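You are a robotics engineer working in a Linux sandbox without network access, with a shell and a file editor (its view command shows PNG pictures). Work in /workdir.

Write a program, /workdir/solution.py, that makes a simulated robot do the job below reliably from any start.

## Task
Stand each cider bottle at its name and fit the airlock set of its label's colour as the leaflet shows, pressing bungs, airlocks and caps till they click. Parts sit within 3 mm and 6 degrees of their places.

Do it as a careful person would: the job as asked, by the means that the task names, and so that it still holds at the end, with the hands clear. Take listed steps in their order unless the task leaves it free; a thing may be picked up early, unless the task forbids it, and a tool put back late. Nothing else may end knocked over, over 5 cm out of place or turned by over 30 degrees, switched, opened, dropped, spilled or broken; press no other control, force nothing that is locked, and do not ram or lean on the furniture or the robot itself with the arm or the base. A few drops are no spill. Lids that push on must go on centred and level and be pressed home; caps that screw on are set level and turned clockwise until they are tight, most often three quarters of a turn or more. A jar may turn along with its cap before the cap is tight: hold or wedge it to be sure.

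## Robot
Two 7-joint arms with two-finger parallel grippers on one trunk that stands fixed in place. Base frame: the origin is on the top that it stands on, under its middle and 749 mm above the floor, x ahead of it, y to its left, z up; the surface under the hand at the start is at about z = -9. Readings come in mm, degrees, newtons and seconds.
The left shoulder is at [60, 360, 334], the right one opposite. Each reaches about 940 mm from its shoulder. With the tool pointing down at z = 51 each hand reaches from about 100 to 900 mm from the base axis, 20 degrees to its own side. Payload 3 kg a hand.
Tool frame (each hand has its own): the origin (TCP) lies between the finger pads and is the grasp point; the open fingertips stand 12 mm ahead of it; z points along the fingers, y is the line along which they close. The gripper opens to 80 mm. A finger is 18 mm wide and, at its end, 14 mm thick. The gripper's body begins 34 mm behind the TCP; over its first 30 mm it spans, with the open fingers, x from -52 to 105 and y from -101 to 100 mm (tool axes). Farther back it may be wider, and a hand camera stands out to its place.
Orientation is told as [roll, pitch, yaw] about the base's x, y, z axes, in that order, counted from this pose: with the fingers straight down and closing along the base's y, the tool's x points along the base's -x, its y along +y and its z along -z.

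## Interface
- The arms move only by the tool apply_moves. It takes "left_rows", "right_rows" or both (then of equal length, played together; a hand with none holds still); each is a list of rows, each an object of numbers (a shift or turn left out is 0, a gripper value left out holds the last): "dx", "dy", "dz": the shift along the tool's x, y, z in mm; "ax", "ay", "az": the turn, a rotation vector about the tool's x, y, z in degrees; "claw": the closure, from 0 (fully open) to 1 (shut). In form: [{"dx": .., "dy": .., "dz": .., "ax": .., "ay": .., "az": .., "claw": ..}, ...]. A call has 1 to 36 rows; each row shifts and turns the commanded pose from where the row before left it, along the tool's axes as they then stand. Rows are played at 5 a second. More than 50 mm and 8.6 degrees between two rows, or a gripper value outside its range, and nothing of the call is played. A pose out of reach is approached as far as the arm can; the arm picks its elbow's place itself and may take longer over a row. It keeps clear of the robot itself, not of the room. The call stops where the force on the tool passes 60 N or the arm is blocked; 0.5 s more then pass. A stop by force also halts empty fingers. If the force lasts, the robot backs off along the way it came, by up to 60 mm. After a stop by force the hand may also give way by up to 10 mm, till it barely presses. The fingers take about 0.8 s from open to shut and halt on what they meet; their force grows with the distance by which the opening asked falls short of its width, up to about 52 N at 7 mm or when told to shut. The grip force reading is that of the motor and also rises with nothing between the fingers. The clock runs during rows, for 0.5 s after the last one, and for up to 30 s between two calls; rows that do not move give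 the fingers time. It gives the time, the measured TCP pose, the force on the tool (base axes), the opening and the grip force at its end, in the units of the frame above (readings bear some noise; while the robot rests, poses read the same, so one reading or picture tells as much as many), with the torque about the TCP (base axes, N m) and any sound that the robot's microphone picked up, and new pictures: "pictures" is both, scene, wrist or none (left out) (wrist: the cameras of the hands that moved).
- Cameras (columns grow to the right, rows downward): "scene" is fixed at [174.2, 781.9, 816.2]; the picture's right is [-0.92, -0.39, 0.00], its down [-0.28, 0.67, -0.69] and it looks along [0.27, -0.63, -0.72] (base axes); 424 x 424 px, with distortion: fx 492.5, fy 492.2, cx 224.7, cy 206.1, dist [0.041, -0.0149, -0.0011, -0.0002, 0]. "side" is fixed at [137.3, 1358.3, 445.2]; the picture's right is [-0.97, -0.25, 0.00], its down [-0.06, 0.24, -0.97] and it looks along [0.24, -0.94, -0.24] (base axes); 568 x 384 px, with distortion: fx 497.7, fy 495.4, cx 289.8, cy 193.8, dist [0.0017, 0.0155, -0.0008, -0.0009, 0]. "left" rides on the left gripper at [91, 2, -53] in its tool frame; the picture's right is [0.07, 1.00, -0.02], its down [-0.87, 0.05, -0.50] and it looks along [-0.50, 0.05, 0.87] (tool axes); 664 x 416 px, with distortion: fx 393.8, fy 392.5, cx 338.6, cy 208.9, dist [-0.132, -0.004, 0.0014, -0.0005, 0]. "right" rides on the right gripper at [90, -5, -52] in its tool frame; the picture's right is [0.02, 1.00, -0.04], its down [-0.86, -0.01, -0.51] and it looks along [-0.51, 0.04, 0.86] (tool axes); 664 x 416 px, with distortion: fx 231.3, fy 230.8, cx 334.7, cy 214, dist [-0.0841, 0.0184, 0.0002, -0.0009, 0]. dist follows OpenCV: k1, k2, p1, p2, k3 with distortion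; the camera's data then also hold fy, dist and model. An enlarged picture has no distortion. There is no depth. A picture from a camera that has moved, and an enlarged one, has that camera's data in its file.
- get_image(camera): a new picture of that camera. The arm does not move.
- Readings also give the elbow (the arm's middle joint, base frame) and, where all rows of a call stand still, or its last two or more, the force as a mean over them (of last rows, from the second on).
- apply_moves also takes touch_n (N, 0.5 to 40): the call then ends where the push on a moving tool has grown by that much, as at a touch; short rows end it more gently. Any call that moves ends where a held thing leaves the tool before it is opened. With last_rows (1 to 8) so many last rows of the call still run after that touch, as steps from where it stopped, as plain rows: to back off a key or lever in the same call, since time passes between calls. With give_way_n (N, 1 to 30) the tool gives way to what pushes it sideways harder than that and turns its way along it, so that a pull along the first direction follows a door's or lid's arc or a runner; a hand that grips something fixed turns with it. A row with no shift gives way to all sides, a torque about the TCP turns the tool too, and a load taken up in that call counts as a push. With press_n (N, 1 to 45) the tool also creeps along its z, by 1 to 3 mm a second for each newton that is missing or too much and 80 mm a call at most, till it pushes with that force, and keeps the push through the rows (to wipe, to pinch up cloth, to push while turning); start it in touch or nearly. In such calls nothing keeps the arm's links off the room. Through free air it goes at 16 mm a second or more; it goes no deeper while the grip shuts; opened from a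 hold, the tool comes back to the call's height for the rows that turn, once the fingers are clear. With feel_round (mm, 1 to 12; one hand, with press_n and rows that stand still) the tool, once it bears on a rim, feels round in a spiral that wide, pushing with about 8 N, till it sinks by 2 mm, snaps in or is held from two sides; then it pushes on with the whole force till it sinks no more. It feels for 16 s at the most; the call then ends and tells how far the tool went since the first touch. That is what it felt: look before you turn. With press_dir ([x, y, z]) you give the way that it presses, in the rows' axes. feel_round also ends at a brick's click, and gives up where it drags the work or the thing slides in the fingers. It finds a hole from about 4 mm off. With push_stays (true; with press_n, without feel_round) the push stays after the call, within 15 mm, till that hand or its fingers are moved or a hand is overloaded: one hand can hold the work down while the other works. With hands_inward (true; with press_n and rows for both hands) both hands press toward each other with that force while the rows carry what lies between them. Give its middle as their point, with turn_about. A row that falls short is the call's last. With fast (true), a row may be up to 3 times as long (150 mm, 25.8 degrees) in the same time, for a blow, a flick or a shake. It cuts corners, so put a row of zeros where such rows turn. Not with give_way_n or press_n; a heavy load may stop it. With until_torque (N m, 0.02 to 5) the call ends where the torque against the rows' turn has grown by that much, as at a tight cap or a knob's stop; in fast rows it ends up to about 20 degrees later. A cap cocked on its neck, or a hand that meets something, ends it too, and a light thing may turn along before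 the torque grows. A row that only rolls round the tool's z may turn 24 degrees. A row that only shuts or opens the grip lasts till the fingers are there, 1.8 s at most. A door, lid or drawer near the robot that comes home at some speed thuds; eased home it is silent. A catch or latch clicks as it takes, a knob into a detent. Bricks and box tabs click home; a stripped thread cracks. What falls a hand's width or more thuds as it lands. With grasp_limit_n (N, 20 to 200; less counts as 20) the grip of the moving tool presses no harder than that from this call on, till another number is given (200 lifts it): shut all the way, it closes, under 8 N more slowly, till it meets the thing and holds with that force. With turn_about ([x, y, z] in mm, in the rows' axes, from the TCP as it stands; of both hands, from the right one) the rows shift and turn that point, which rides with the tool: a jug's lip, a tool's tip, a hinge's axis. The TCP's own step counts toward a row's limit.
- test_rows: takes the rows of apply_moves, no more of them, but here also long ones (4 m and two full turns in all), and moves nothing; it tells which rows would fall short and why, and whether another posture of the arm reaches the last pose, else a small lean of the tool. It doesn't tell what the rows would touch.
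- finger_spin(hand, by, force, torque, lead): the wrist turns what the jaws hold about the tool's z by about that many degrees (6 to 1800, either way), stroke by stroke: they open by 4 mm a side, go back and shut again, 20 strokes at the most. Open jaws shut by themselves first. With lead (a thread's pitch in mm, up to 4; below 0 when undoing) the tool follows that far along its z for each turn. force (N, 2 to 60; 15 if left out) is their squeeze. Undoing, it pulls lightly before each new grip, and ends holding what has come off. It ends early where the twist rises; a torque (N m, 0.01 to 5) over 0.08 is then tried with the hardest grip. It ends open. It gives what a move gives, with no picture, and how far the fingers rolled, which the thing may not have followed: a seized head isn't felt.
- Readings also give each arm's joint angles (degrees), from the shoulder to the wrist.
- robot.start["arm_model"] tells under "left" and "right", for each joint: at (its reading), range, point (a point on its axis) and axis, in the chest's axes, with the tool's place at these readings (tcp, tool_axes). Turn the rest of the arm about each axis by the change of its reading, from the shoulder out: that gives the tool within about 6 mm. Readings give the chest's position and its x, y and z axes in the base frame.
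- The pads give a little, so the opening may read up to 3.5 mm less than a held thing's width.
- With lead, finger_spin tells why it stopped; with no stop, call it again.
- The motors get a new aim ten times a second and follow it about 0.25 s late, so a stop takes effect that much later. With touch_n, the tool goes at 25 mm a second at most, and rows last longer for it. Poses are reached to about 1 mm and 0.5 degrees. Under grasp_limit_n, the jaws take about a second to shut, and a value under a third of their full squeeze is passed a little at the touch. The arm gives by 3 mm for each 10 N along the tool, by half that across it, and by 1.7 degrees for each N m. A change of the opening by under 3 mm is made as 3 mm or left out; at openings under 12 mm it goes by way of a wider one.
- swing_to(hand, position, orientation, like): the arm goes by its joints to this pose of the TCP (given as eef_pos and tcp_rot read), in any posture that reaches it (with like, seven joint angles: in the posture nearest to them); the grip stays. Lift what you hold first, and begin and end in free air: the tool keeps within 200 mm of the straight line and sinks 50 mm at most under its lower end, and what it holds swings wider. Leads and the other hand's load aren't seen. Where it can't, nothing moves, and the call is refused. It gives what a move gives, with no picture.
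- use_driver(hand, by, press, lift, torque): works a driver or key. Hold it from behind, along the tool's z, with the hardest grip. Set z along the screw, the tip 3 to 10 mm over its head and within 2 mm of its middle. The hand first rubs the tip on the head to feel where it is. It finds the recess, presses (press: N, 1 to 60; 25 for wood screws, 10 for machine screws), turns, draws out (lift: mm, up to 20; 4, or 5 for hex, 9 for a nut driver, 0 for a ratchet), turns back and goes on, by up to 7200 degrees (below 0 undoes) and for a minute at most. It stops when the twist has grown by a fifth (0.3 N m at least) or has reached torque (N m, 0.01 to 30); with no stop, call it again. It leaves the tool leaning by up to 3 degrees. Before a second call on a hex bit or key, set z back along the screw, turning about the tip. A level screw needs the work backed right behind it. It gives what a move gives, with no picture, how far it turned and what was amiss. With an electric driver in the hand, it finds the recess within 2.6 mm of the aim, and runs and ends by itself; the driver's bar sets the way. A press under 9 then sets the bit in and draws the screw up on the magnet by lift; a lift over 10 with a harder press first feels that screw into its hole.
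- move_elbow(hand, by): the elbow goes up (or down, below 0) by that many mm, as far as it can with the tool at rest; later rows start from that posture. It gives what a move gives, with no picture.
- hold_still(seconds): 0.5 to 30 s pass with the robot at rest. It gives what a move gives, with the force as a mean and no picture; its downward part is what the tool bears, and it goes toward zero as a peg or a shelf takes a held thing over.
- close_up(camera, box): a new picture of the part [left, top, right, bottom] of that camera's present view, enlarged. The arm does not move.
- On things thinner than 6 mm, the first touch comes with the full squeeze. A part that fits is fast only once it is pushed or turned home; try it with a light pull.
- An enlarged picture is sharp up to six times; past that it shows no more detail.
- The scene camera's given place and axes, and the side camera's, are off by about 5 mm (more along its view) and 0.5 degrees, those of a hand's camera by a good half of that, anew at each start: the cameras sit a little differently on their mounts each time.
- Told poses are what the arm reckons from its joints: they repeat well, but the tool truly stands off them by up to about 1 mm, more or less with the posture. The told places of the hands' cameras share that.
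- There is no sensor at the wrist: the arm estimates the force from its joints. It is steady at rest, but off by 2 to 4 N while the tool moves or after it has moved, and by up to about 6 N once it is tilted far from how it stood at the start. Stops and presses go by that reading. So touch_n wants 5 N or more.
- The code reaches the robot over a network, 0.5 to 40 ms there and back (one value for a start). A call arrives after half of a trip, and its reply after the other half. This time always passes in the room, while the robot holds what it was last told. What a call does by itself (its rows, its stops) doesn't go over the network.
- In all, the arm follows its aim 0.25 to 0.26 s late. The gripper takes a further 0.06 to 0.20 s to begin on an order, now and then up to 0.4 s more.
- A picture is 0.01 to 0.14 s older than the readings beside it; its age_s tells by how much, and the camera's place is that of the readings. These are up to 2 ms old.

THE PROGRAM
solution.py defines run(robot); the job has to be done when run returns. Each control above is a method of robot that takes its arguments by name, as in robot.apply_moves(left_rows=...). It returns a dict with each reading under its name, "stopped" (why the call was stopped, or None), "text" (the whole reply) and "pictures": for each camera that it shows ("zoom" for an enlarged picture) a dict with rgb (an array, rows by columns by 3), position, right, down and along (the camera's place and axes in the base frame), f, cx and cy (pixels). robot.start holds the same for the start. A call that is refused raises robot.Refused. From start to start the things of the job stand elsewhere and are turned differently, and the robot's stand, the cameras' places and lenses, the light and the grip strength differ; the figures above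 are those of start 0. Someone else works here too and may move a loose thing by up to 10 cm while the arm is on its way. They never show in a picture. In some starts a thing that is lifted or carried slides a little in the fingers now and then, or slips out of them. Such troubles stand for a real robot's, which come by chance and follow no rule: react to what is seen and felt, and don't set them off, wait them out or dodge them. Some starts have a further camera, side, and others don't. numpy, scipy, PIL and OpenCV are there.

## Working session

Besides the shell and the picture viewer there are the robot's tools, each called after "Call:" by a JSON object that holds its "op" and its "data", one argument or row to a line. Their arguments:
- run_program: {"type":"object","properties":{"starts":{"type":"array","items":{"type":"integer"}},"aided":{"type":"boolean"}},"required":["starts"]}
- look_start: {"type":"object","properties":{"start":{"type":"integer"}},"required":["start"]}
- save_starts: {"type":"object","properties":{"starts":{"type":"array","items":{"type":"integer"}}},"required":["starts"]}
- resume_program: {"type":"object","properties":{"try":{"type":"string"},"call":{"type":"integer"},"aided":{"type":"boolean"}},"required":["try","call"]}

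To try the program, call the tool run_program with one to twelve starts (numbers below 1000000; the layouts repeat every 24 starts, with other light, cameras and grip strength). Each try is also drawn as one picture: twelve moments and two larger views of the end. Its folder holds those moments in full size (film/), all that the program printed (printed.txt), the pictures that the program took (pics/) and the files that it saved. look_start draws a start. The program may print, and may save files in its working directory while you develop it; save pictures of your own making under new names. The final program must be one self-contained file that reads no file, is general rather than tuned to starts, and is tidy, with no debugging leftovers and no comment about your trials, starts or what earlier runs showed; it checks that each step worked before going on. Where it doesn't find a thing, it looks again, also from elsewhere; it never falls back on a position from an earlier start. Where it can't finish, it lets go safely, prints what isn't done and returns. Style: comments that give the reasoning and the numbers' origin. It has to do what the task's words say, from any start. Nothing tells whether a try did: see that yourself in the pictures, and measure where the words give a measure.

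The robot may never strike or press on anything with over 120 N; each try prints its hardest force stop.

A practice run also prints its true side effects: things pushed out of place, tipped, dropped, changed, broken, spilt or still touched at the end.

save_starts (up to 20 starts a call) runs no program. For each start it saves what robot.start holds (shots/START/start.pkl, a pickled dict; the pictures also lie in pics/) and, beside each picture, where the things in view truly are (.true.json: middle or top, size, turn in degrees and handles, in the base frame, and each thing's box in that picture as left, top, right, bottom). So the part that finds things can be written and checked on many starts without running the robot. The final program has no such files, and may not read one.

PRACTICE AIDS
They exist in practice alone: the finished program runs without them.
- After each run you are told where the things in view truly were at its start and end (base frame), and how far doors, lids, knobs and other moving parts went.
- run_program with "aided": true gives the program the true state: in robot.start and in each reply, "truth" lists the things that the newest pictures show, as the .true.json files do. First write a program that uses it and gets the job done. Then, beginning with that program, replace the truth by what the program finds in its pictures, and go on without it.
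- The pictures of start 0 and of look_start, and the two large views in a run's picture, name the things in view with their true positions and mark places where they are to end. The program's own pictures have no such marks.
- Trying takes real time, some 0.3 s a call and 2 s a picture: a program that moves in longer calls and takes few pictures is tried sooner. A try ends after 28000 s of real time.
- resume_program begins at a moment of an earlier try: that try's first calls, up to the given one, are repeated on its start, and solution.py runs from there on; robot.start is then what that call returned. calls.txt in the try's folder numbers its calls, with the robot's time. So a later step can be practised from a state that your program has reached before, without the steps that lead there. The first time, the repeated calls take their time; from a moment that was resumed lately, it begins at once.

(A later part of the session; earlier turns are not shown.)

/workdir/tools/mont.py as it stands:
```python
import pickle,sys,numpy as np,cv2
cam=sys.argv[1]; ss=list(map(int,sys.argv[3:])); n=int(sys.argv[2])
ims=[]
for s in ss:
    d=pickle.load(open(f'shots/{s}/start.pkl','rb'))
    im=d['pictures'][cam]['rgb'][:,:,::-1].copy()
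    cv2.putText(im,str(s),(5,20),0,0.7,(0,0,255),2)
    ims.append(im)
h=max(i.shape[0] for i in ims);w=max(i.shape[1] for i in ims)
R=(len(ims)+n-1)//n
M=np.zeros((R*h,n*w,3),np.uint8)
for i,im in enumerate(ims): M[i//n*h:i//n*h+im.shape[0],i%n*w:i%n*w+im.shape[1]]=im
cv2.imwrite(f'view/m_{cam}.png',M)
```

View /workdir/view/m_scene.png

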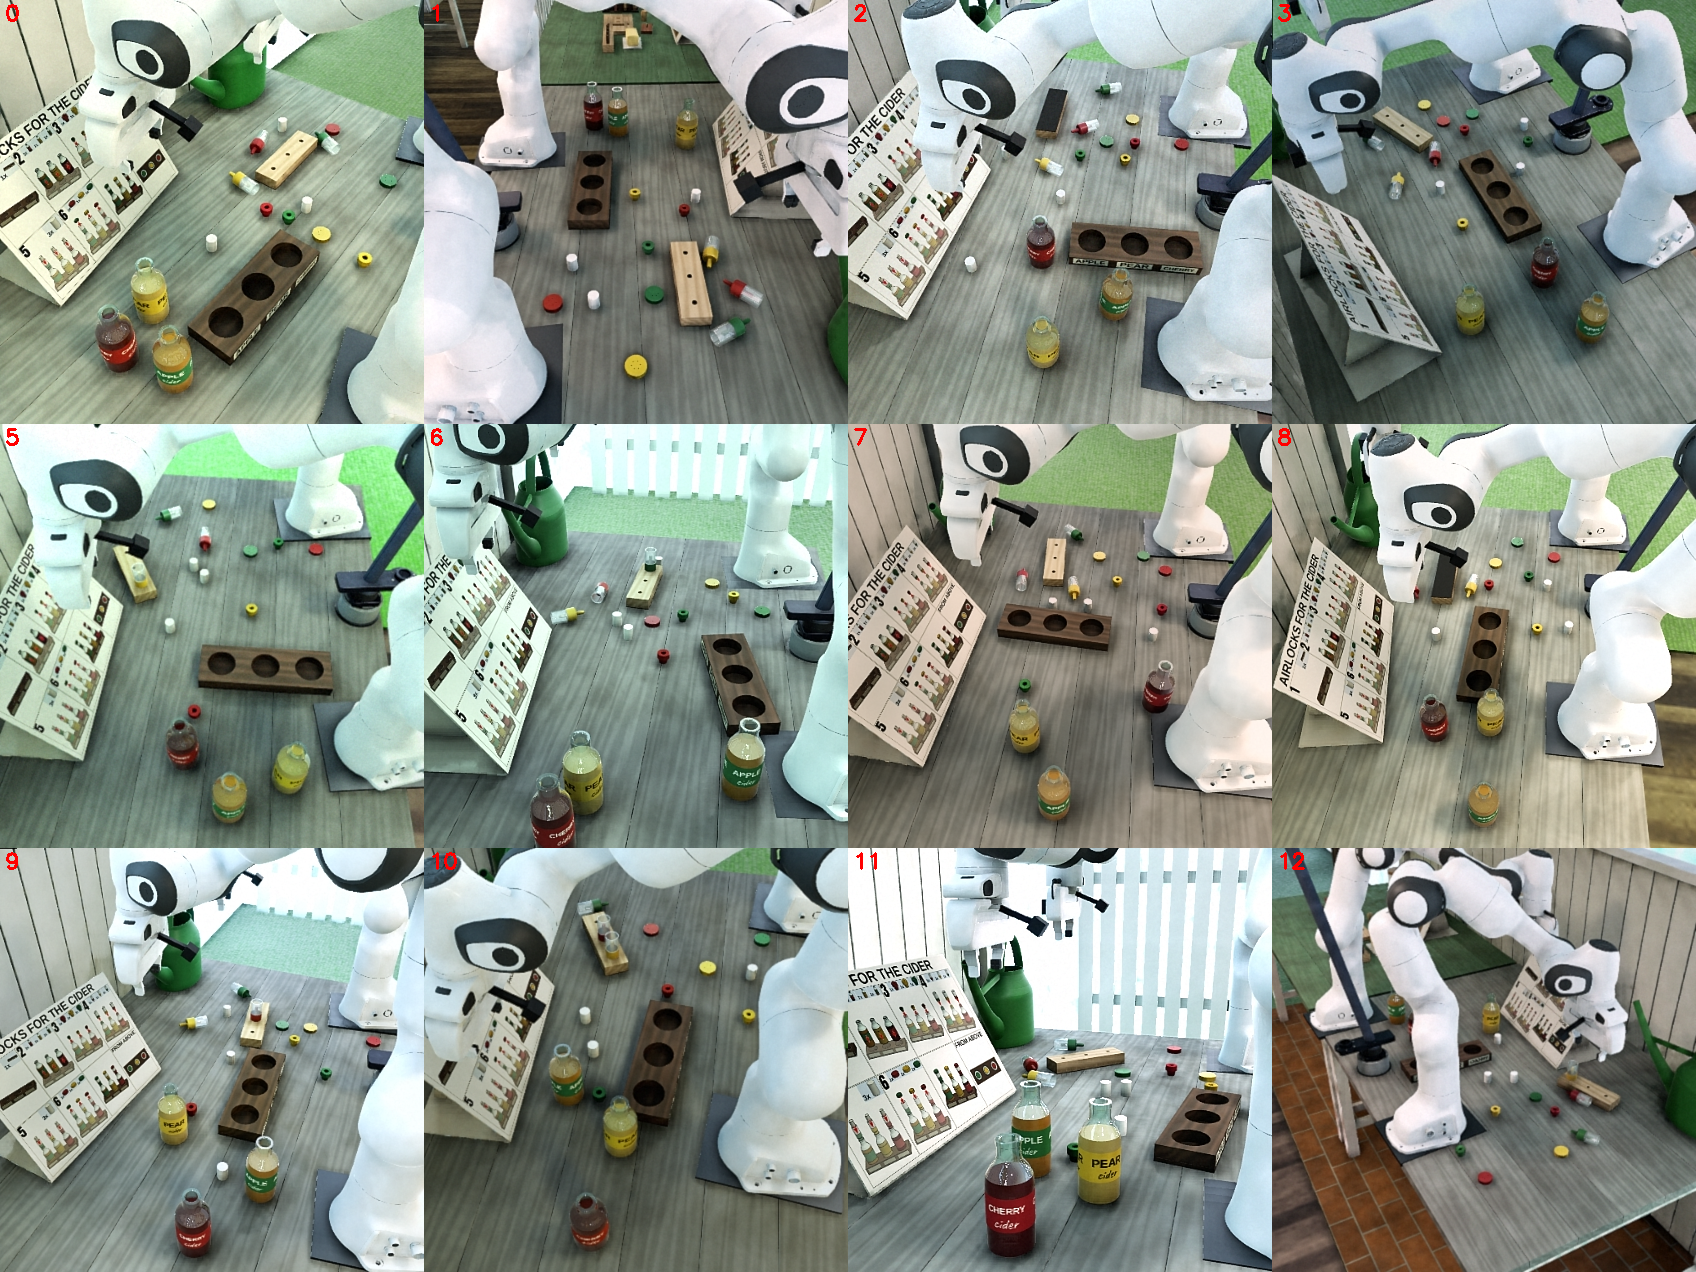

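```bash
cd /workdir; cat > tools/plot_layouts.py <<'E'
import json,glob,sys,pickle,numpy as np,cv2
ims=[]
allt=[]
for s in sorted(int(p.split('/')[1]) for p in glob.glob('shots/*')):
    if s>=24: continue
    th={}
    for f in glob.glob(f'shots/{s}/pics/*.true.json'):
        for t in json.load(open(f))['things']:
            th[(t['name'],tuple(t.get('centre',t.get('top'))))]=t
    k=0.33
    im=np.full((int(750*k),int(1400*k),3),120,np.uint8)
    P=lambda x,y:(int((650-y)*k),int((700-x)*k))
    for y in(360,-360): cv2.circle(im,P(60,y),int(75*k),(255,255,255),1)
    for t in th.values():
        allt.append((s,t))
        n=t['name'];x,y,z=t['centre']
        c=(0,0,255) if ('red' in n or 'cherry' in n) else (0,255,255) if('yellow' in n or 'pear' in n) else (0,200,0) if ('green' in n or 'apple' in n) else (255,255,255)
        if 'caddy' in n:
            a=np.radians(t['yaw']);u=np.array([np.cos(a),np.sin(a)]);v=np.array([-u[1],u[0]])
            pts=[P(*(np.array([x,y])+u*i*t['size'][0]/2+v*j*t['size'][1]/2)) for i,j in((1,1),(1,-1),(-1,-1),(-1,1))]
            cv2.fillPoly(im,[np.array(pts)],(30,50,80)); cv2.line(im,pts[1],pts[2],(255,255,255),2)
        elif n.endswith('airlock'):
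            if t['tilt']>45: cv2.circle(im,P(x,y),int(41*k),c,1)
            else: cv2.rectangle(im,P(x-16,y-16),P(x+16,y+16),c,-1)
        else:
            cv2.circle(im,P(x,y),int(t['size'][0]/2*k),c,-1)
            if t['tilt']>5: cv2.circle(im,P(x,y),12,(255,0,255),2)
    cv2.putText(im,f'{s} n={len(th)}',(5,20),0,0.6,(0,0,0),2)
    im[:,-1]=0;im[-1]=0
    ims.append(im)
while len(ims)%4: ims.append(ims[0]*0)
cv2.imwrite('view/layouts.png',np.vstack([np.hstack(ims[i:i+4]) for i in range(0,len(ims),4)]))
import collections
by=collections.defaultdict(list)
for s,t in allt: by[t['name'].split()[-1]].append(t['centre']+t['size']+[t['tilt']])
for k,v in by.items(): v=np.array(v); print(k,len(v),v.min(0),v.max(0))
E
python3 tools/plot_layouts.py; python3 tools/mont.py scene 4 13 14 15 16 17 18 19 20 21 22 23
```

```text
caddy 23 [ 165. -223.    6.  278.   93.   30.    0.] [406. 257.  15. 300. 100.  32.   0.]
bottle 69 [149.  11.  63.  57.  57. 139.   0.] [544. 599.  73.  62.  62. 150.   0.]
bell 69 [  53. -416.    7.   21.   21.   32.    0.] [567. 418.  16.  23.  23.  34.   0.]
bung 69 [  48. -498.    3.   26.   25.   24.    0.] [520. 531.  12.  28.  27.  26.   0.]
airlock 69 [ 228. -614.    7.   31.   31.   78.    0.] [736.  97.  47.  33.  33.  84.  90.]
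cap 69 [  33. -626.   -4.   37.   37.   11.    0.] [396.  60.   5.  40.  40.  12.   0.]
```

View /workdir/view/layouts.png

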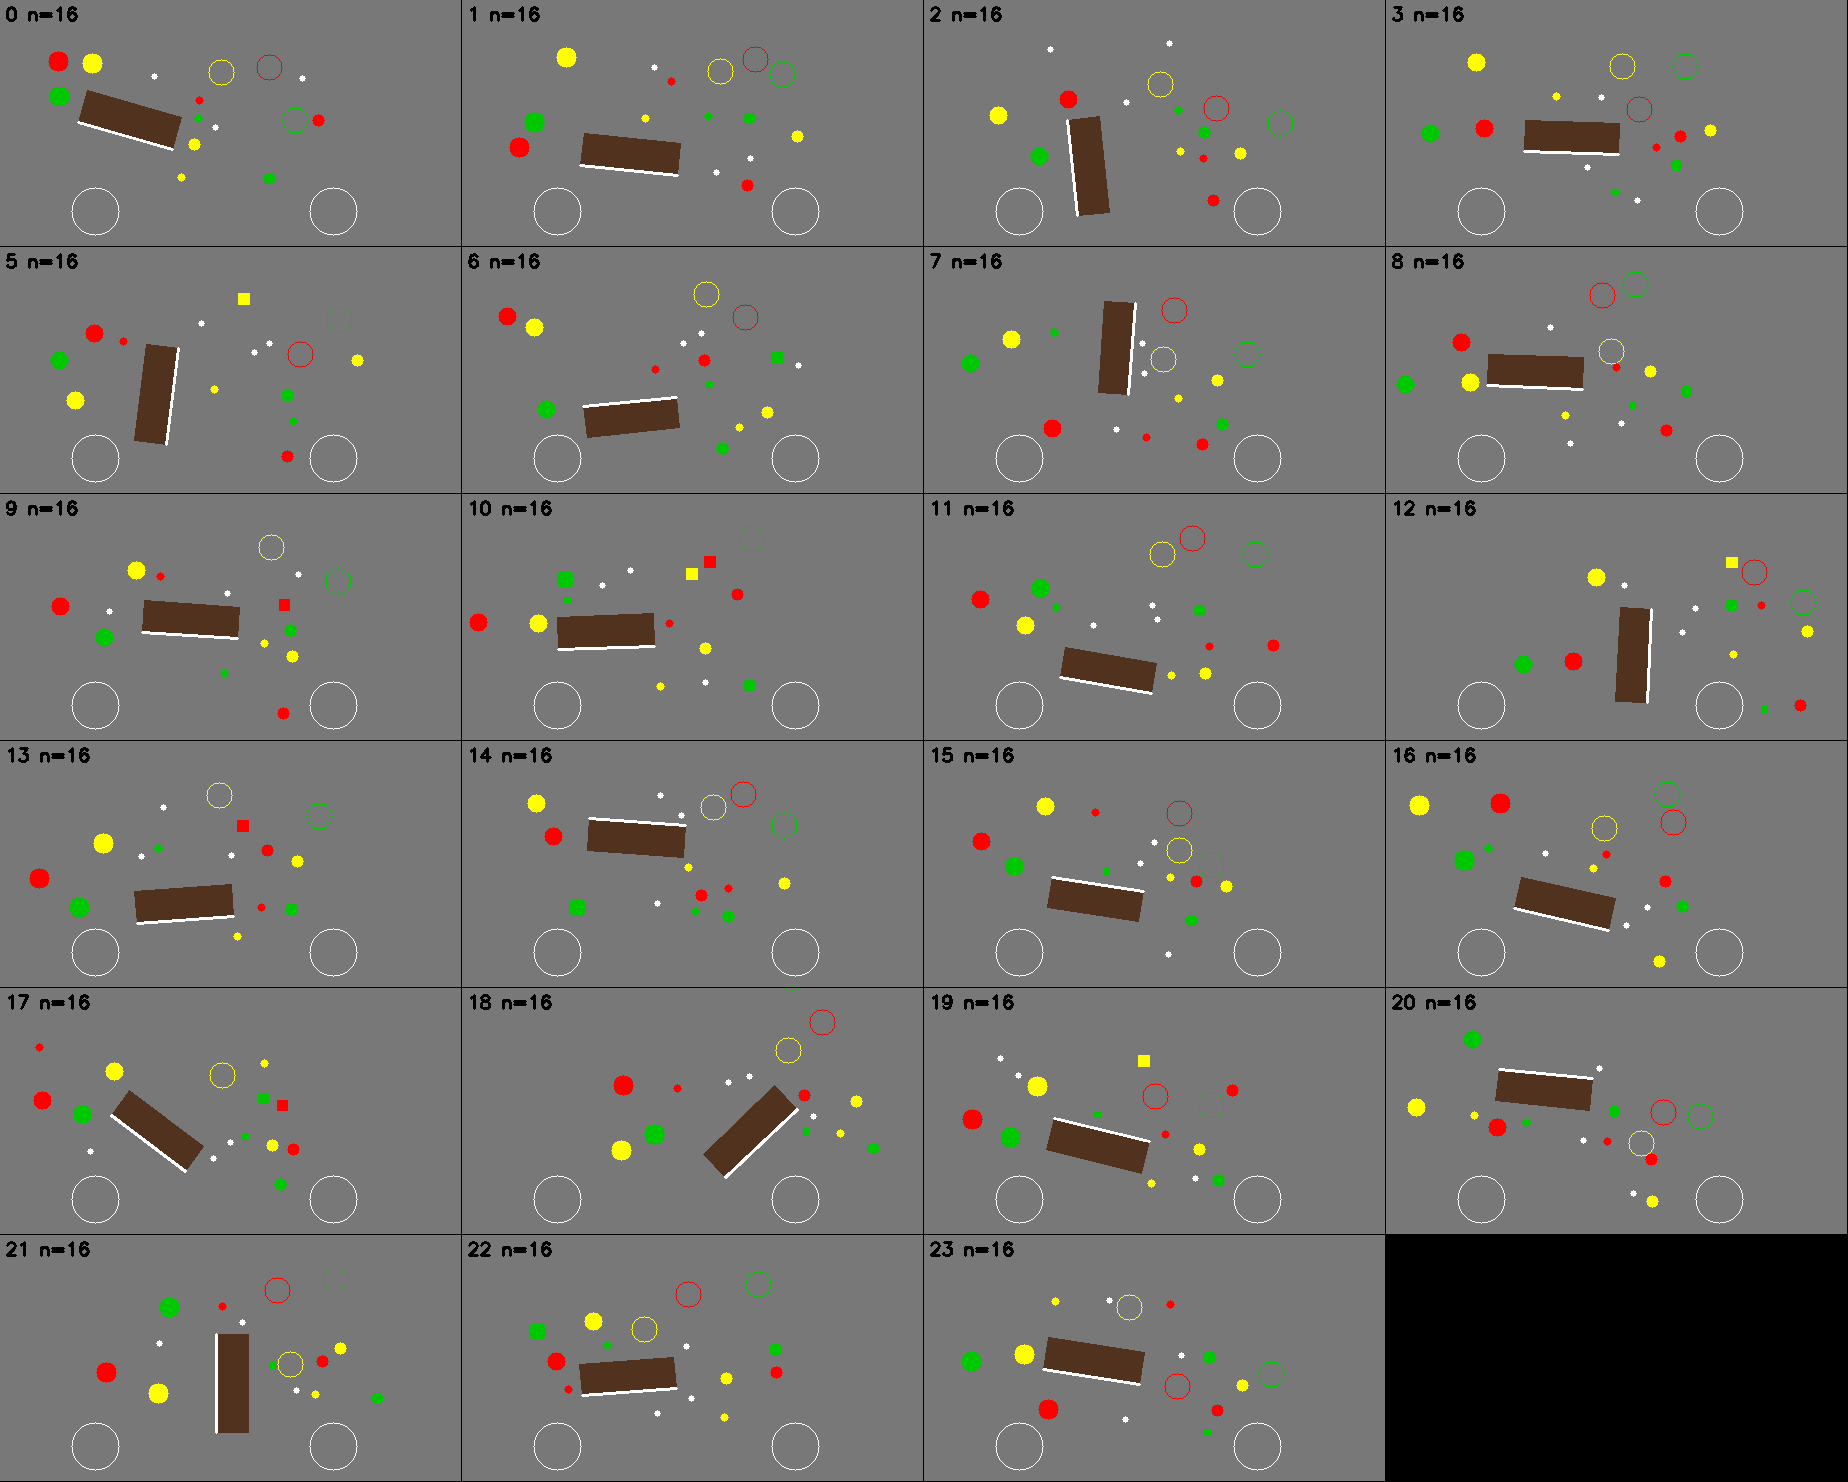

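View /workdir/view/m_scene.png

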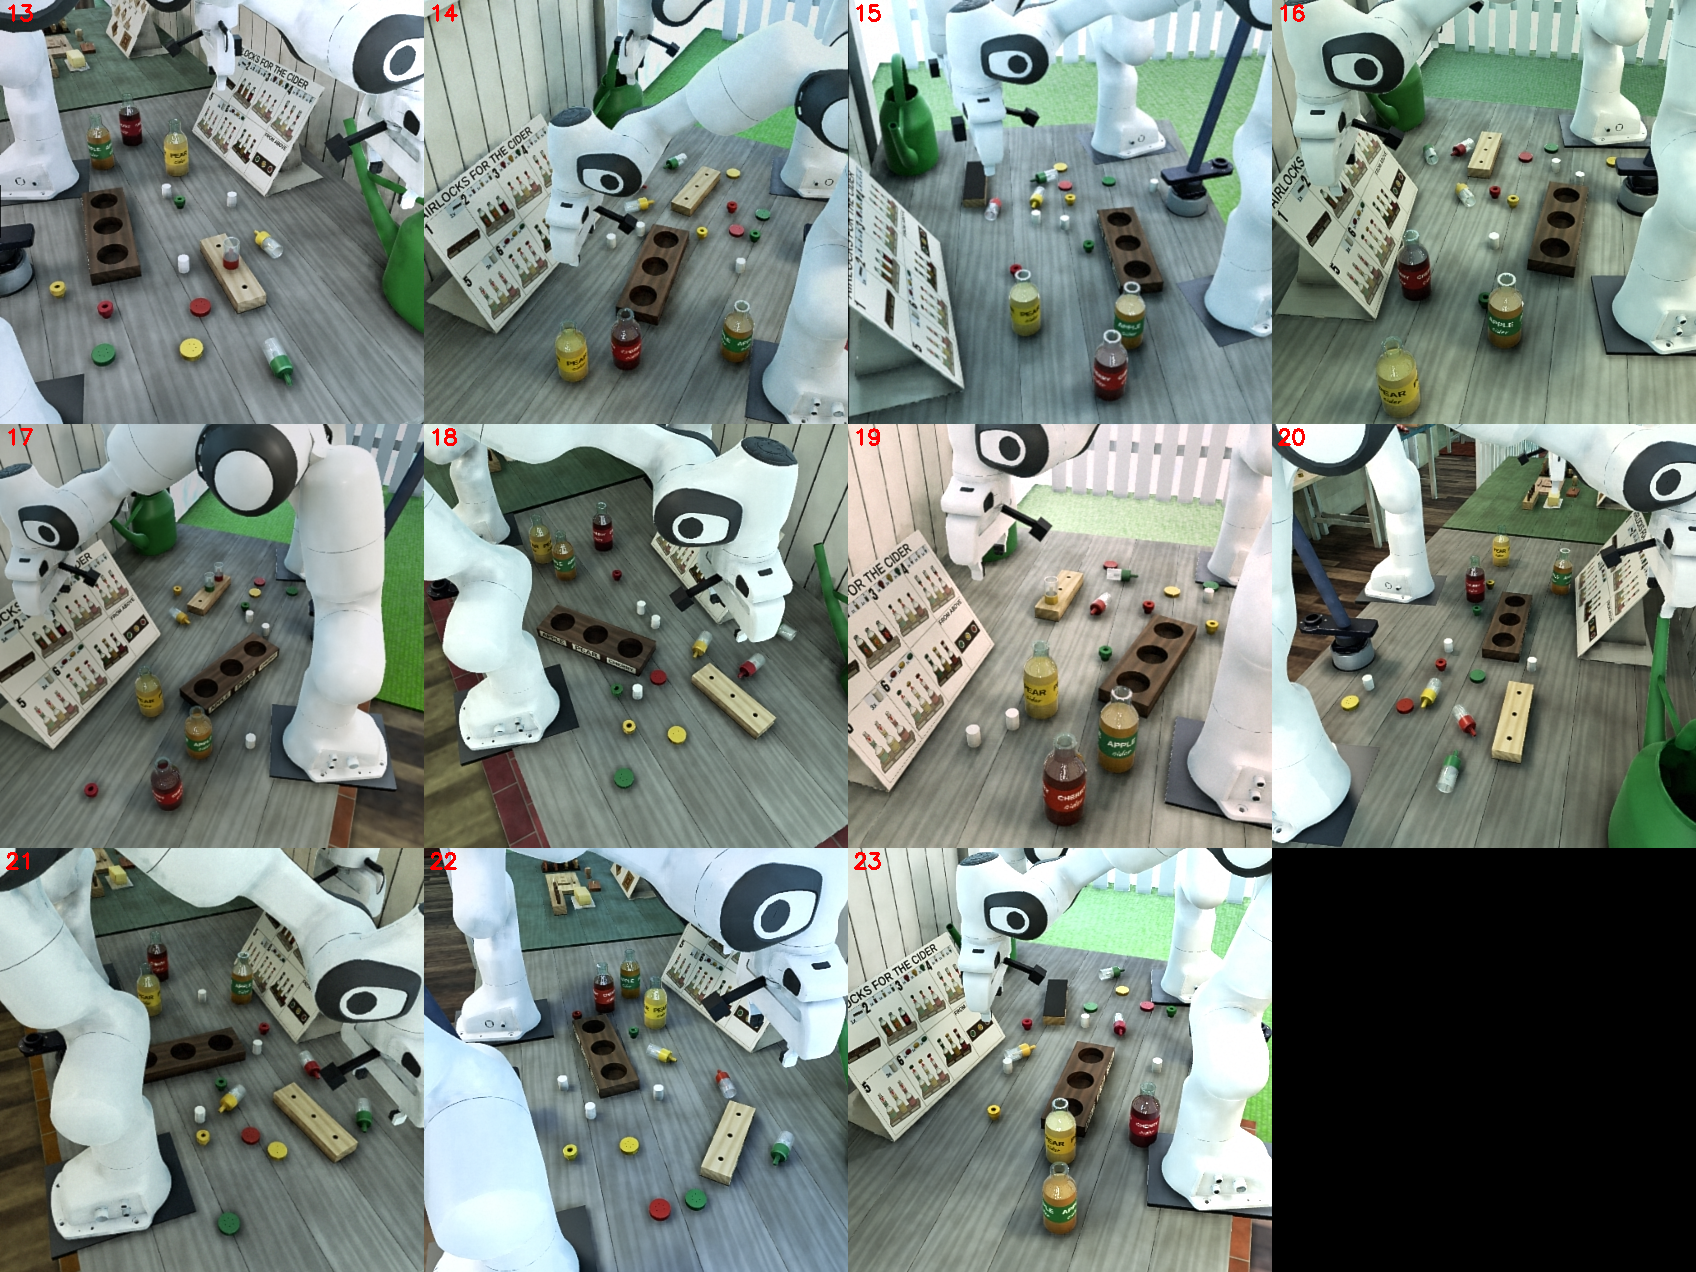

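```bash
cd /workdir; cat > tools/base.py <<'E'
import numpy as np, cv2, pickle, time
from scipy.spatial.transform import Rotation as Rot
R0=np.diag([-1.,1.,-1.])
def rpy2R(r): return Rot.from_euler('xyz',r,degrees=True).as_matrix()@R0
def R2rpy(R): return Rot.from_matrix(R@R0).as_euler('xyz',degrees=True)
def Rz(a): return Rot.from_euler('z',a,degrees=True).as_matrix()
def Ry(a): return Rot.from_euler('y',a,degrees=True).as_matrix()
def Rx(a): return Rot.from_euler('x',a,degrees=True).as_matrix()
class B:
    def __init__(s,robot):
        s.r=robot; s.last=robot.start
    def pose(s,h): return np.array(s.last[h+'_eef_pos'],float),rpy2R(s.last[h+'_tcp_rot'])
    def rows(s,p0,Ra,p1,Rb,step=45,astep=8,claw=None):
        rv=Rot.from_matrix(Ra.T@Rb).as_rotvec(degrees=True)
        n=max(1,int(np.ceil(max(np.linalg.norm(p1-p0)/step,np.linalg.norm(rv)/astep))))
        out=[];R=Ra.copy();dR=Rot.from_rotvec(rv/n,degrees=True).as_matrix()
        for i in range(n):
            d=R.T@(p1-p0)/n
            row=dict(zip(('dx','dy','dz','ax','ay','az'),map(float,list(d)+list(rv/n))))
            if claw is not None: row['claw']=claw
            out.append(row);R=R@dR
        return out
    def go(s,h,p=None,R=None,step=45,astep=8,claw=None,**kw):
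        p0,Ra=s.pose(h)
        p=p0 if p is None else np.array(p,float); R=Ra if R is None else R
        rows=s.rows(p0,Ra,p,R,step,astep,claw)
        for i in range(0,len(rows),36):
            s.last=s.r.apply_moves(**{h+'_rows':rows[i:i+36]},**kw)
            if s.last['stopped']: break
        s.show(h)
        return s.last
    def raw(s,h,rows,**kw):
        s.last=s.r.apply_moves(**{h+'_rows':rows},**kw); s.show(h); return s.last
    def show(s,h):
        L=s.last
        print('t',L['t'],h,L[h+'_eef_pos'],L[h+'_tcp_rot'],'F',L[h+'_force'],'w',L[h+'_width'],L[h+'_grip_force'],'q',L[h+'_joint angles'],'STOP',L['stopped'],{k:v for k,v in L.items() if not(k.startswith(('left_','right_','chest')) or k in('t','text','pictures','stopped','truth'))})
E
cat tools/base.py > solution.py; cat >> solution.py <<'E'
def run(robot):
    b=B(robot)
    print([m for m in dir(robot) if not m.startswith('_')])
    # look at the leaflet
    b.go('left',[520,170,260],Rz(0)@Ry(-25)@R0)
    print(b.last['text'])
    r=robot.get_image(camera='left'); print(r['text']); print(r.keys())
    for box in ([0,0,332,208],[332,0,664,208],[0,150,332,358],[332,150,664,358]):
        r=robot.close_up(camera='left',box=box)
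        print(r['text'],{k:(v.shape if k=='rgb' else v) for k,v in r['pictures']['zoom'].items()})
    b.go('left',[350,450,400],R0)
    robot.get_image(camera='scene')
    robot.close_up(camera='scene',box=[0,60,200,310])
    robot.close_up(camera='side',box=[80,130,230,270])
    robot.close_up(camera='side',box=[195,200,305,310])
    robot.close_up(camera='side',box=[275,185,370,250])
    robot.close_up(camera='side',box=[290,225,385,295])
    robot.close_up(camera='side',box=[340,195,435,260])
E
```

```text
(no output)
```

Call:
{"op": "run_program", "data": {
  "starts": [0],
  "aided": true
}}

```text
start 0: the program ran to its end; ended at 4 s after 14 calls; force stops 0; side effects: none; picture: runs/003_start0/film.png
truly, at the start (base frame, mm): bottle caddy middle [336.0, 257.0, 7.0], turned -106.0 degrees; apple cider bottle middle [408.0, 469.0, 65.0], turned 79.0 degrees; airlock bell middle [467.0, 183.0, 8.0], turned 66.0 degrees; pear cider bottle middle [507.0, 369.0, 65.0], turned 163.0 degrees; airlock bell middle [315.0, -4.0, 8.0], turned 6.0 degrees; cherry cider bottle middle [513.0, 473.0, 65.0], turned 155.0 degrees; airlock bell middle [462.0, -268.0, 8.0], turned 161.0 degrees; green bung middle [341.0, 48.0, 4.0], turned 72.0 degrees; green airlock middle [336.0, -245.0, 7.0], turned -36.0 degrees; green airlock cap middle [160.0, -167.0, -3.0], turned 158.0 degrees; yellow bung middle [161.0, 100.0, 4.0], turned 27.0 degrees; yellow airlock middle [479.0, -20.0, 7.0], turned -22.0 degrees; yellow airlock cap middle [261.0, 60.0, -3.0], turned 117.0 degrees; red bung middle [394.0, 45.0, 4.0], turned -124.0 degrees; red airlock middle [494.0, -166.0, 7.0], turned 88.0 degrees; red airlock cap middle [334.0, -314.0, -3.0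], turned -109.0 degrees
truly, at the end (base frame, mm): bottle caddy middle [336.0, 257.0, 7.0], turned -106.0 degrees; apple cider bottle middle [408.0, 469.0, 65.0], turned 79.0 degrees; airlock bell middle [467.0, 183.0, 8.0], turned 66.0 degrees; pear cider bottle middle [507.0, 369.0, 65.0], turned 163.0 degrees; airlock bell middle [315.0, -4.0, 8.0], turned 6.0 degrees; cherry cider bottle middle [513.0, 473.0, 65.0], turned 155.0 degrees; airlock bell middle [462.0, -268.0, 8.0], turned 161.0 degrees; green bung middle [341.0, 48.0, 4.0], turned 72.0 degrees; green airlock middle [336.0, -245.0, 7.0], turned -36.0 degrees; green airlock cap middle [160.0, -167.0, -3.0], turned 158.0 degrees; yellow bung middle [161.0, 100.0, 4.0], turned 27.0 degrees; yellow airlock middle [479.0, -20.0, 7.0], turned -22.0 degrees; yellow airlock cap middle [261.0, 60.0, -3.0], turned 117.0 degrees; red bung middle [394.0, 45.0, 4.0], turned -124.0 degrees; red airlock middle [494.0, -166.0, 7.0], turned 88.0 degrees; red airlock cap middle [334.0, -314.0, -3.0], turned -109.0 degrees
['Refused', 'start']
t 1.4 left [519.8, 169.7, 260.7] [0.0, -25.4, 0.0] F [-0.3, 0.7, -0.9] w 80.1 0.1 q [2.9, -10.4, 19.6, 149.6, -20.4, 17.7, 41.1] STOP None {"left joints allow a turn about the tool's z of": [260.0, -140.0]}
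t: 1.4
left_eef_pos: [519.8, 169.7, 260.7]
left_tcp_rot: [0.0, -25.4, 0.0]
left_force: [-0.3, 0.7, -0.9]
left_wrist_torque: [0.2, 0.04, -0.08]
left_width: 80.1
left_grip_force: 0.1
left_joint angles: [2.9, -10.4, 19.6, 149.6, -20.4, 17.7, 41.1]
left_elbow: [78.0, 331.1, 658.9]
right_eef_pos: [506.5, -218.9, 246.0]
right_tcp_rot: [0.0, 0.1, 0.1]
right_force: [-0.6, 0.9, 0.6]
right_wrist_torque: [-0.2, -0.08, 0.15]
right_width: 80.1
right_grip_force: 0.0
right_joint angles: [-17.0, -8.1, 34.4, 140.1, 6.3, 46.9, 12.8]
right_elbow: [95.1, -322.2, 655.9]
left joints allow a turn about the tool's z of: [260.0, -140.0]
chest position: [0.2, -0.1, 334.2]
chest axes: [[1.0, 0.0, 0.0], [0.0, 1.0, 0.0], [0.0, 0.0, 1.0]]
taken
dict_keys(['stopped', 'text', 'taken', 'truth', 'pictures'])
1.45 times; it has an f, cx and cy of its own {'position': array([414.9, 172.9, 270.1]), 'right': array([-0.0742,  0.9971, -0.0128]), 'down': array([0.5699, 0.0529, 0.82  ]), 'along': array([ 0.8184,  0.0536, -0.5722]), 'f': 570.8, 'cx': 670.9, 'cy': 416.2, 'age_s': 0.025, 'rgb': (415, 664, 3)}
1.52 times; it has an f, cx and cy of its own {'position': array([415. , 173. , 270.1]), 'right': array([-0.0739,  0.9971, -0.013 ]), 'down': array([0.5702, 0.053 , 0.8198]), 'along': array([ 0.8182,  0.0532, -0.5725]), 'f': 600.4, 'cx': 15.0, 'cy': 416.2, 'age_s': 0.042, 'rgb': (415, 664, 3)}
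1.64 times; it has an f, cx and cy of its own {'position': array([415. , 173. , 270.1]), 'right': array([-0.0738,  0.9971, -0.0132]), 'down': array([0.5705, 0.053 , 0.8196]), 'along': array([ 0.818 ,  0.053 , -0.5729]), 'f': 647.6, 'cx': 674.8, 'cy': 115.9, 'age_s': 0.025, 'rgb': (415, 664, 3)}
1.68 times; it has an f, cx and cy of its own {'position': array([415. , 173.1, 270.1]), 'right': array([-0.0737,  0.9972, -0.0133]), 'down': array([0.5707, 0.0531, 0.8194]), 'along': array([ 0.8178,  0.0528, -0.5731]), 'f': 662.9, 'cx': 11.3, 'cy': 115.6, 'age_s': 0.041, 'rgb': (415, 664, 3)}
t 3.8 left [350.4, 449.3, 400.8] [-0.4, 0.0, -0.1] F [-0.3, 1.6, -1.9] w 80.1 0.1 q [-0.1, -48.8, -13.2, 149.4, -9.7, 78.9, -7.0] STOP None {"left joints allow a turn about the tool's z of": [250.0, -200.0]}
```

```bash
cd /workdir; ls -R runs/003_start0 | head -70; cat runs/003_start0/calls.txt; cat > tools/tile.py <<'E'
import sys,cv2,numpy as np,os
out=sys.argv[1];n=int(sys.argv[2]);k=float(sys.argv[3]);fs=sys.argv[4:]
ims=[]
for f in fs:
    im=cv2.imread(f)
    if k!=1: im=cv2.resize(im,None,fx=k,fy=k,interpolation=cv2.INTER_AREA if k<1 else cv2.INTER_CUBIC)
    cv2.putText(im,os.path.basename(f)[:-4],(4,14),0,0.5,(255,0,255),1); ims.append(im)
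h=max(i.shape[0] for i in ims);w=max(i.shape[1] for i in ims)
R=(len(ims)+n-1)//n
M=np.zeros((R*h,n*w,3),np.uint8)
for i,im in enumerate(ims): M[i//n*h:i//n*h+im.shape[0],i%n*w:i%n*w+im.shape[1]]=im
cv2.imwrite(out,M)
E
python3 tools/tile.py view/a.png 2 1 $(ls runs/003_start0/pics/*zoom.png | head -4)
python3 tools/tile.py view/b.png 3 1 $(ls runs/003_start0/pics/*zoom.png | tail -6)
```

```text
runs/003_start0:
calls.txt
film
film.png
pics
printed.txt
solution.py

runs/003_start0/film:
00_0s.png
01_0s.png
02_0s.png
03_4s.png
04_4s.png
05_4s.png
06_4s.png
07_4s.png
08_4s.png
09_4s.png
10_4s.png
11_4s.png

runs/003_start0/pics:
000_left.json
000_left.png
000_right.json
000_right.png
000_scene.json
000_scene.png
000_side.json
000_side.png
002_left.json
002_left.png
003_zoom.json
003_zoom.png
004_zoom.json
004_zoom.png
005_zoom.json
005_zoom.png
006_zoom.json
006_zoom.png
008_scene.json
008_scene.png
009_zoom.json
009_zoom.png
010_zoom.json
010_zoom.png
011_zoom.json
011_zoom.png
012_zoom.json
012_zoom.png
013_zoom.json
013_zoom.png
014_zoom.json
014_zoom.png
1 1.4 s apply_moves
2 1.4 s get_image
3 1.5 s close_up
4 1.5 s close_up
5 1.6 s close_up
6 1.6 s close_up
7 3.8 s apply_moves
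8 3.8 s get_image
9 3.9 s close_up
10 3.9 s close_up
11 3.9 s close_up
12 4.0 s close_up
13 4.0 s close_up
14 4.1 s close_up
```

View /workdir/view/a.png

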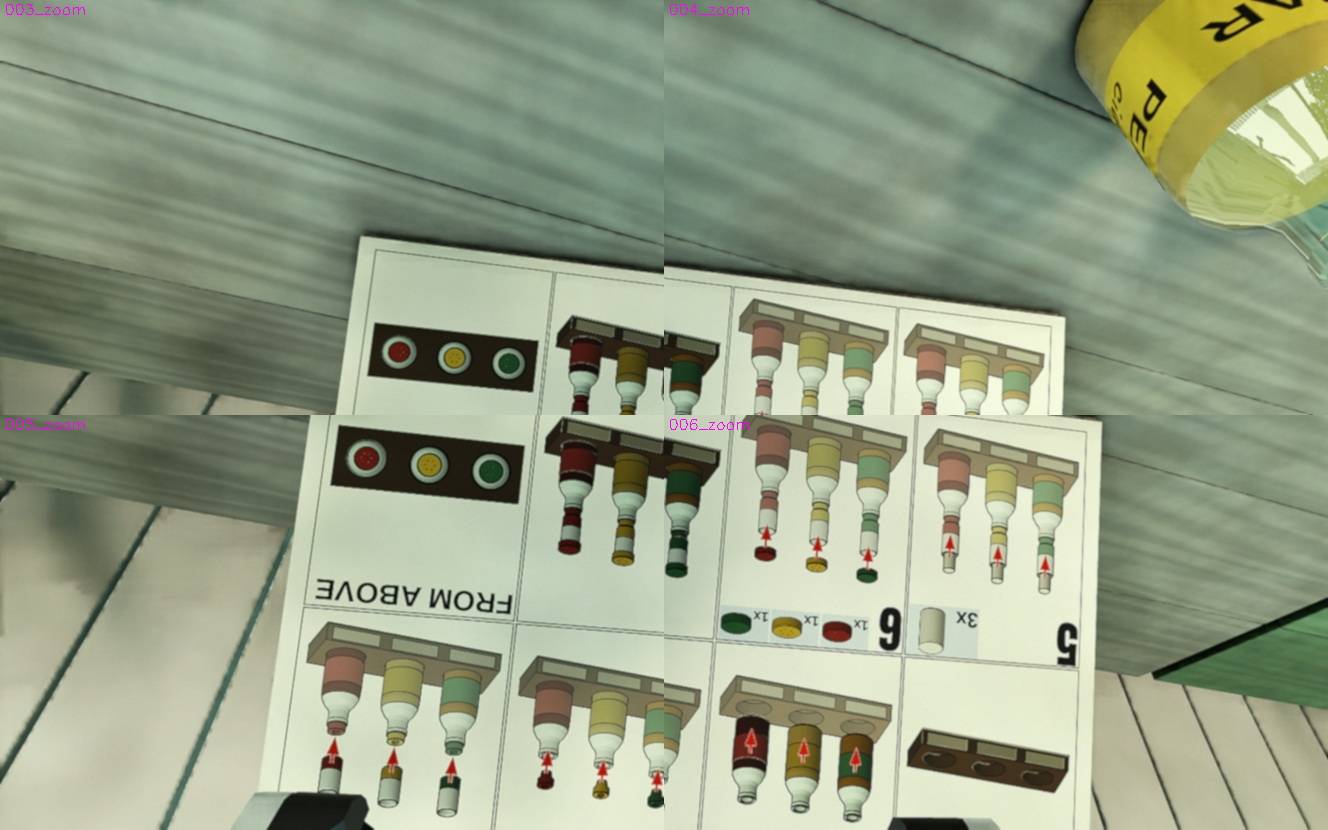

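View /workdir/view/b.png

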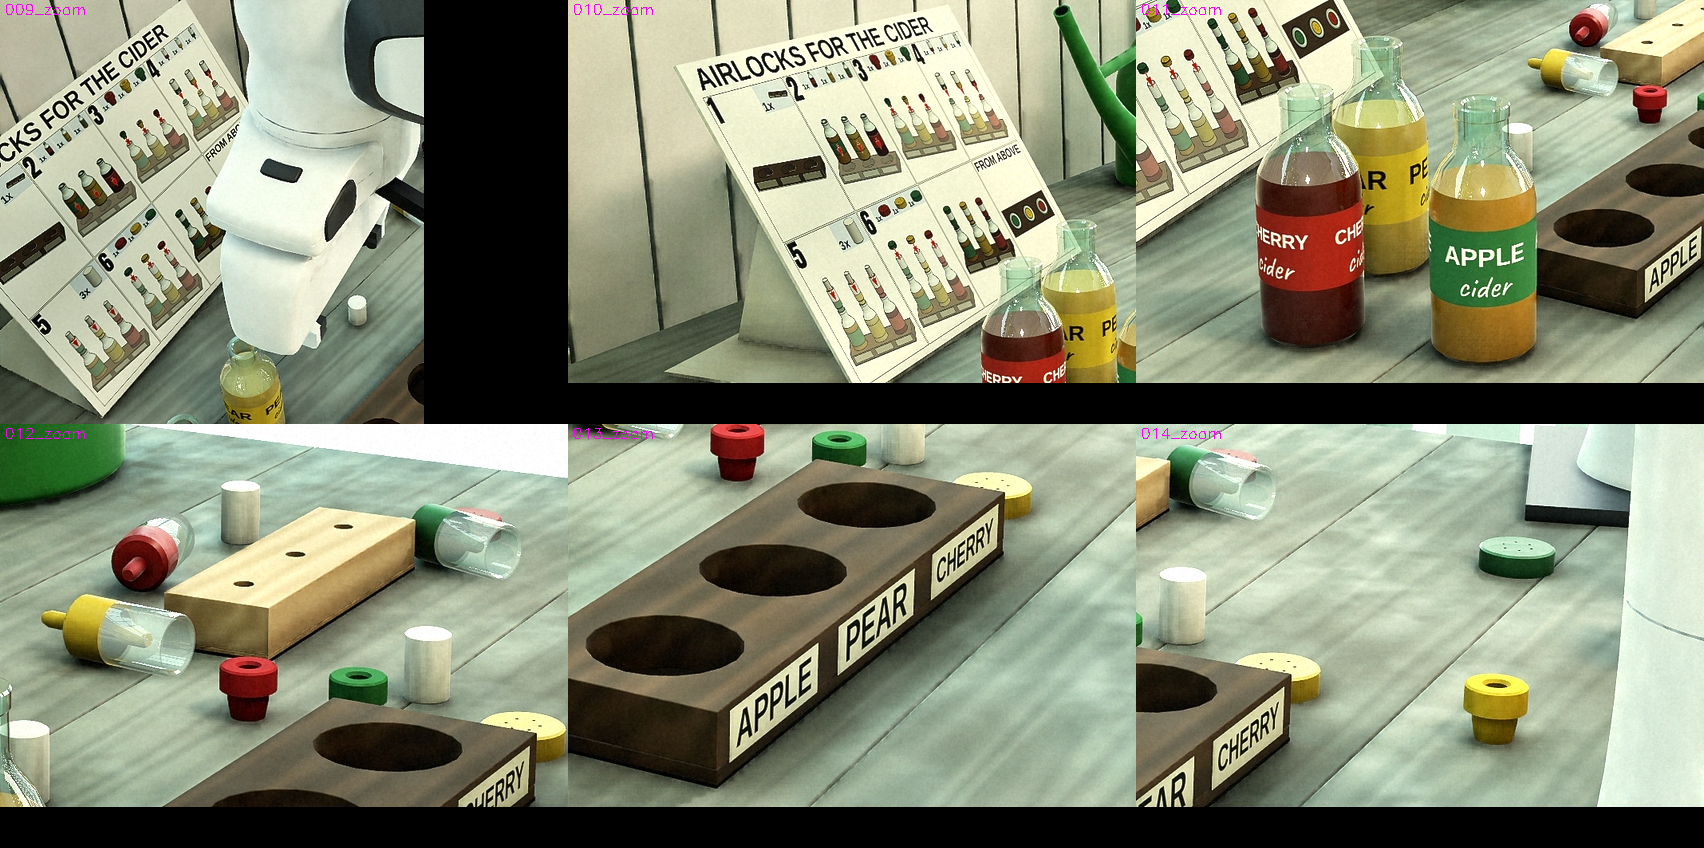

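```bash
cd /workdir; cat >> tools/base.py <<'E'
def proj(c,P):
    P=np.atleast_2d(P)-np.array(c['position']); M=np.array([c['right'],c['down'],c['along']])
    q=P@M.T; x=q[:,0]/q[:,2];y=q[:,1]/q[:,2]
    if 'dist' in c:
        k1,k2,p1,p2,k3=c['dist'];r2=x*x+y*y;k=1+k1*r2+k2*r2**2+k3*r2**3
        x,y=x*k+2*p1*x*y+p2*(r2+2*x*x),y*k+p1*(r2+2*y*y)+2*p2*x*y
    return np.c_[c['f']*x+c['cx'],c.get('fy',c['f'])*y+c['cy']]
def handcam(b,h):
    s=b.r.start;c=dict(s['pictures'][h]);p0=np.array(s[h+'_eef_pos']);Ra=rpy2R(s[h+'_tcp_rot'])
    p,R=b.pose(h);D=R@Ra.T
    c['position']=p+D@(c['position']-p0)
    for k in('right','down','along'): c[k]=D@c[k]
    return c
def zoom(b,cam,P,r):
    c=handcam(b,cam) if cam in('left','right') else b.r.start['pictures'][cam]
    u=proj(c,P)[0];d=np.dot(np.array(P)-c['position'],c['along']);h=c['f']*r/d
    H,W=c['rgb'].shape[:2]
    box=[int(max(0,u[0]-h)),int(max(0,u[1]-h)),int(min(W,u[0]+h)),int(min(H,u[1]+h))]
    try:
        z=b.r.close_up(camera=cam,box=box); print(cam,box,z['text'],z['pictures']['zoom']['rgb'].shape,z['pictures']['zoom']['f']);return z
    except b.r.Refused as e: print('refused',box,e)
E
cat tools/base.py > solution.py; cat >> solution.py <<'E'
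def run(robot):
    b=B(robot)
    T=time.time()
    b.go('right',[480,-330,330],R0)
    b.go('left',[336,257,230],Rz(-16)@R0)
    for i in range(3):
        b.go('left',[336,257,230],Rz(-16)@R0)
    b.raw('left',[{}]*3)
    b.raw('left',[{'dx':0.5}])
    b.raw('left',[{'dx':0.5}])
    b.raw('left',[{'dx':-0.5}])
    b.raw('left',[{'dx':-0.5}])
    b.raw('left',[{'dy':0.5}])
    b.raw('left',[{'dy':-0.5}])
    print('real',time.time()-T)
    robot.get_image(camera='left')
    print('real',time.time()-T)
    zoom(b,'left',[336,257,23],160)
    print('real',time.time()-T)
    print(robot.test_rows(left_rows=[{'dy':-900}]))
    print(robot.test_rows(left_rows=[{'az':100},{'az':100},{'az':100}]))
    # the hand from the side
    b.go('left',[380,600,250],Rz(14)@R0)
    zoom(b,'side',[380,600,390],190)
    zoom(b,'side',[380,600,290],70)
    b.go('left',[380,600,250],Rz(104)@R0)
    zoom(b,'side',[380,600,390],190)
    zoom(b,'side',[380,600,290],70)
    b.go('left',claw=1)
    b.raw('left',[{'claw':1}])
    zoom(b,'side',[380,600,290],70)
    robot.get_image(camera='left')
    # parts from the right hand
    b.go('right',[330,-120,150],Rz(0)@R0)
    b.go('right',[430,-166,70],Rz(0)@Ry(10)@R0)
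    robot.get_image(camera='right')
    b.go('right',[520,-166,110],Rz(0)@Ry(30)@R0)
    zoom(b,'right',[494,-166,7],55)
    b.go('right',[330,-120,150],Rz(0)@R0)
    b.go('right',[161,20,110],Rz(90)@Ry(-20)@R0)
    b.go('right',[161,50,50],Rz(90)@Ry(-20)@R0)
    zoom(b,'right',[161,100,4],25)
    robot.get_image(camera='right')
    robot.get_image(camera='side')
    print('real',time.time()-T)
E
```

```text
(no output)
```

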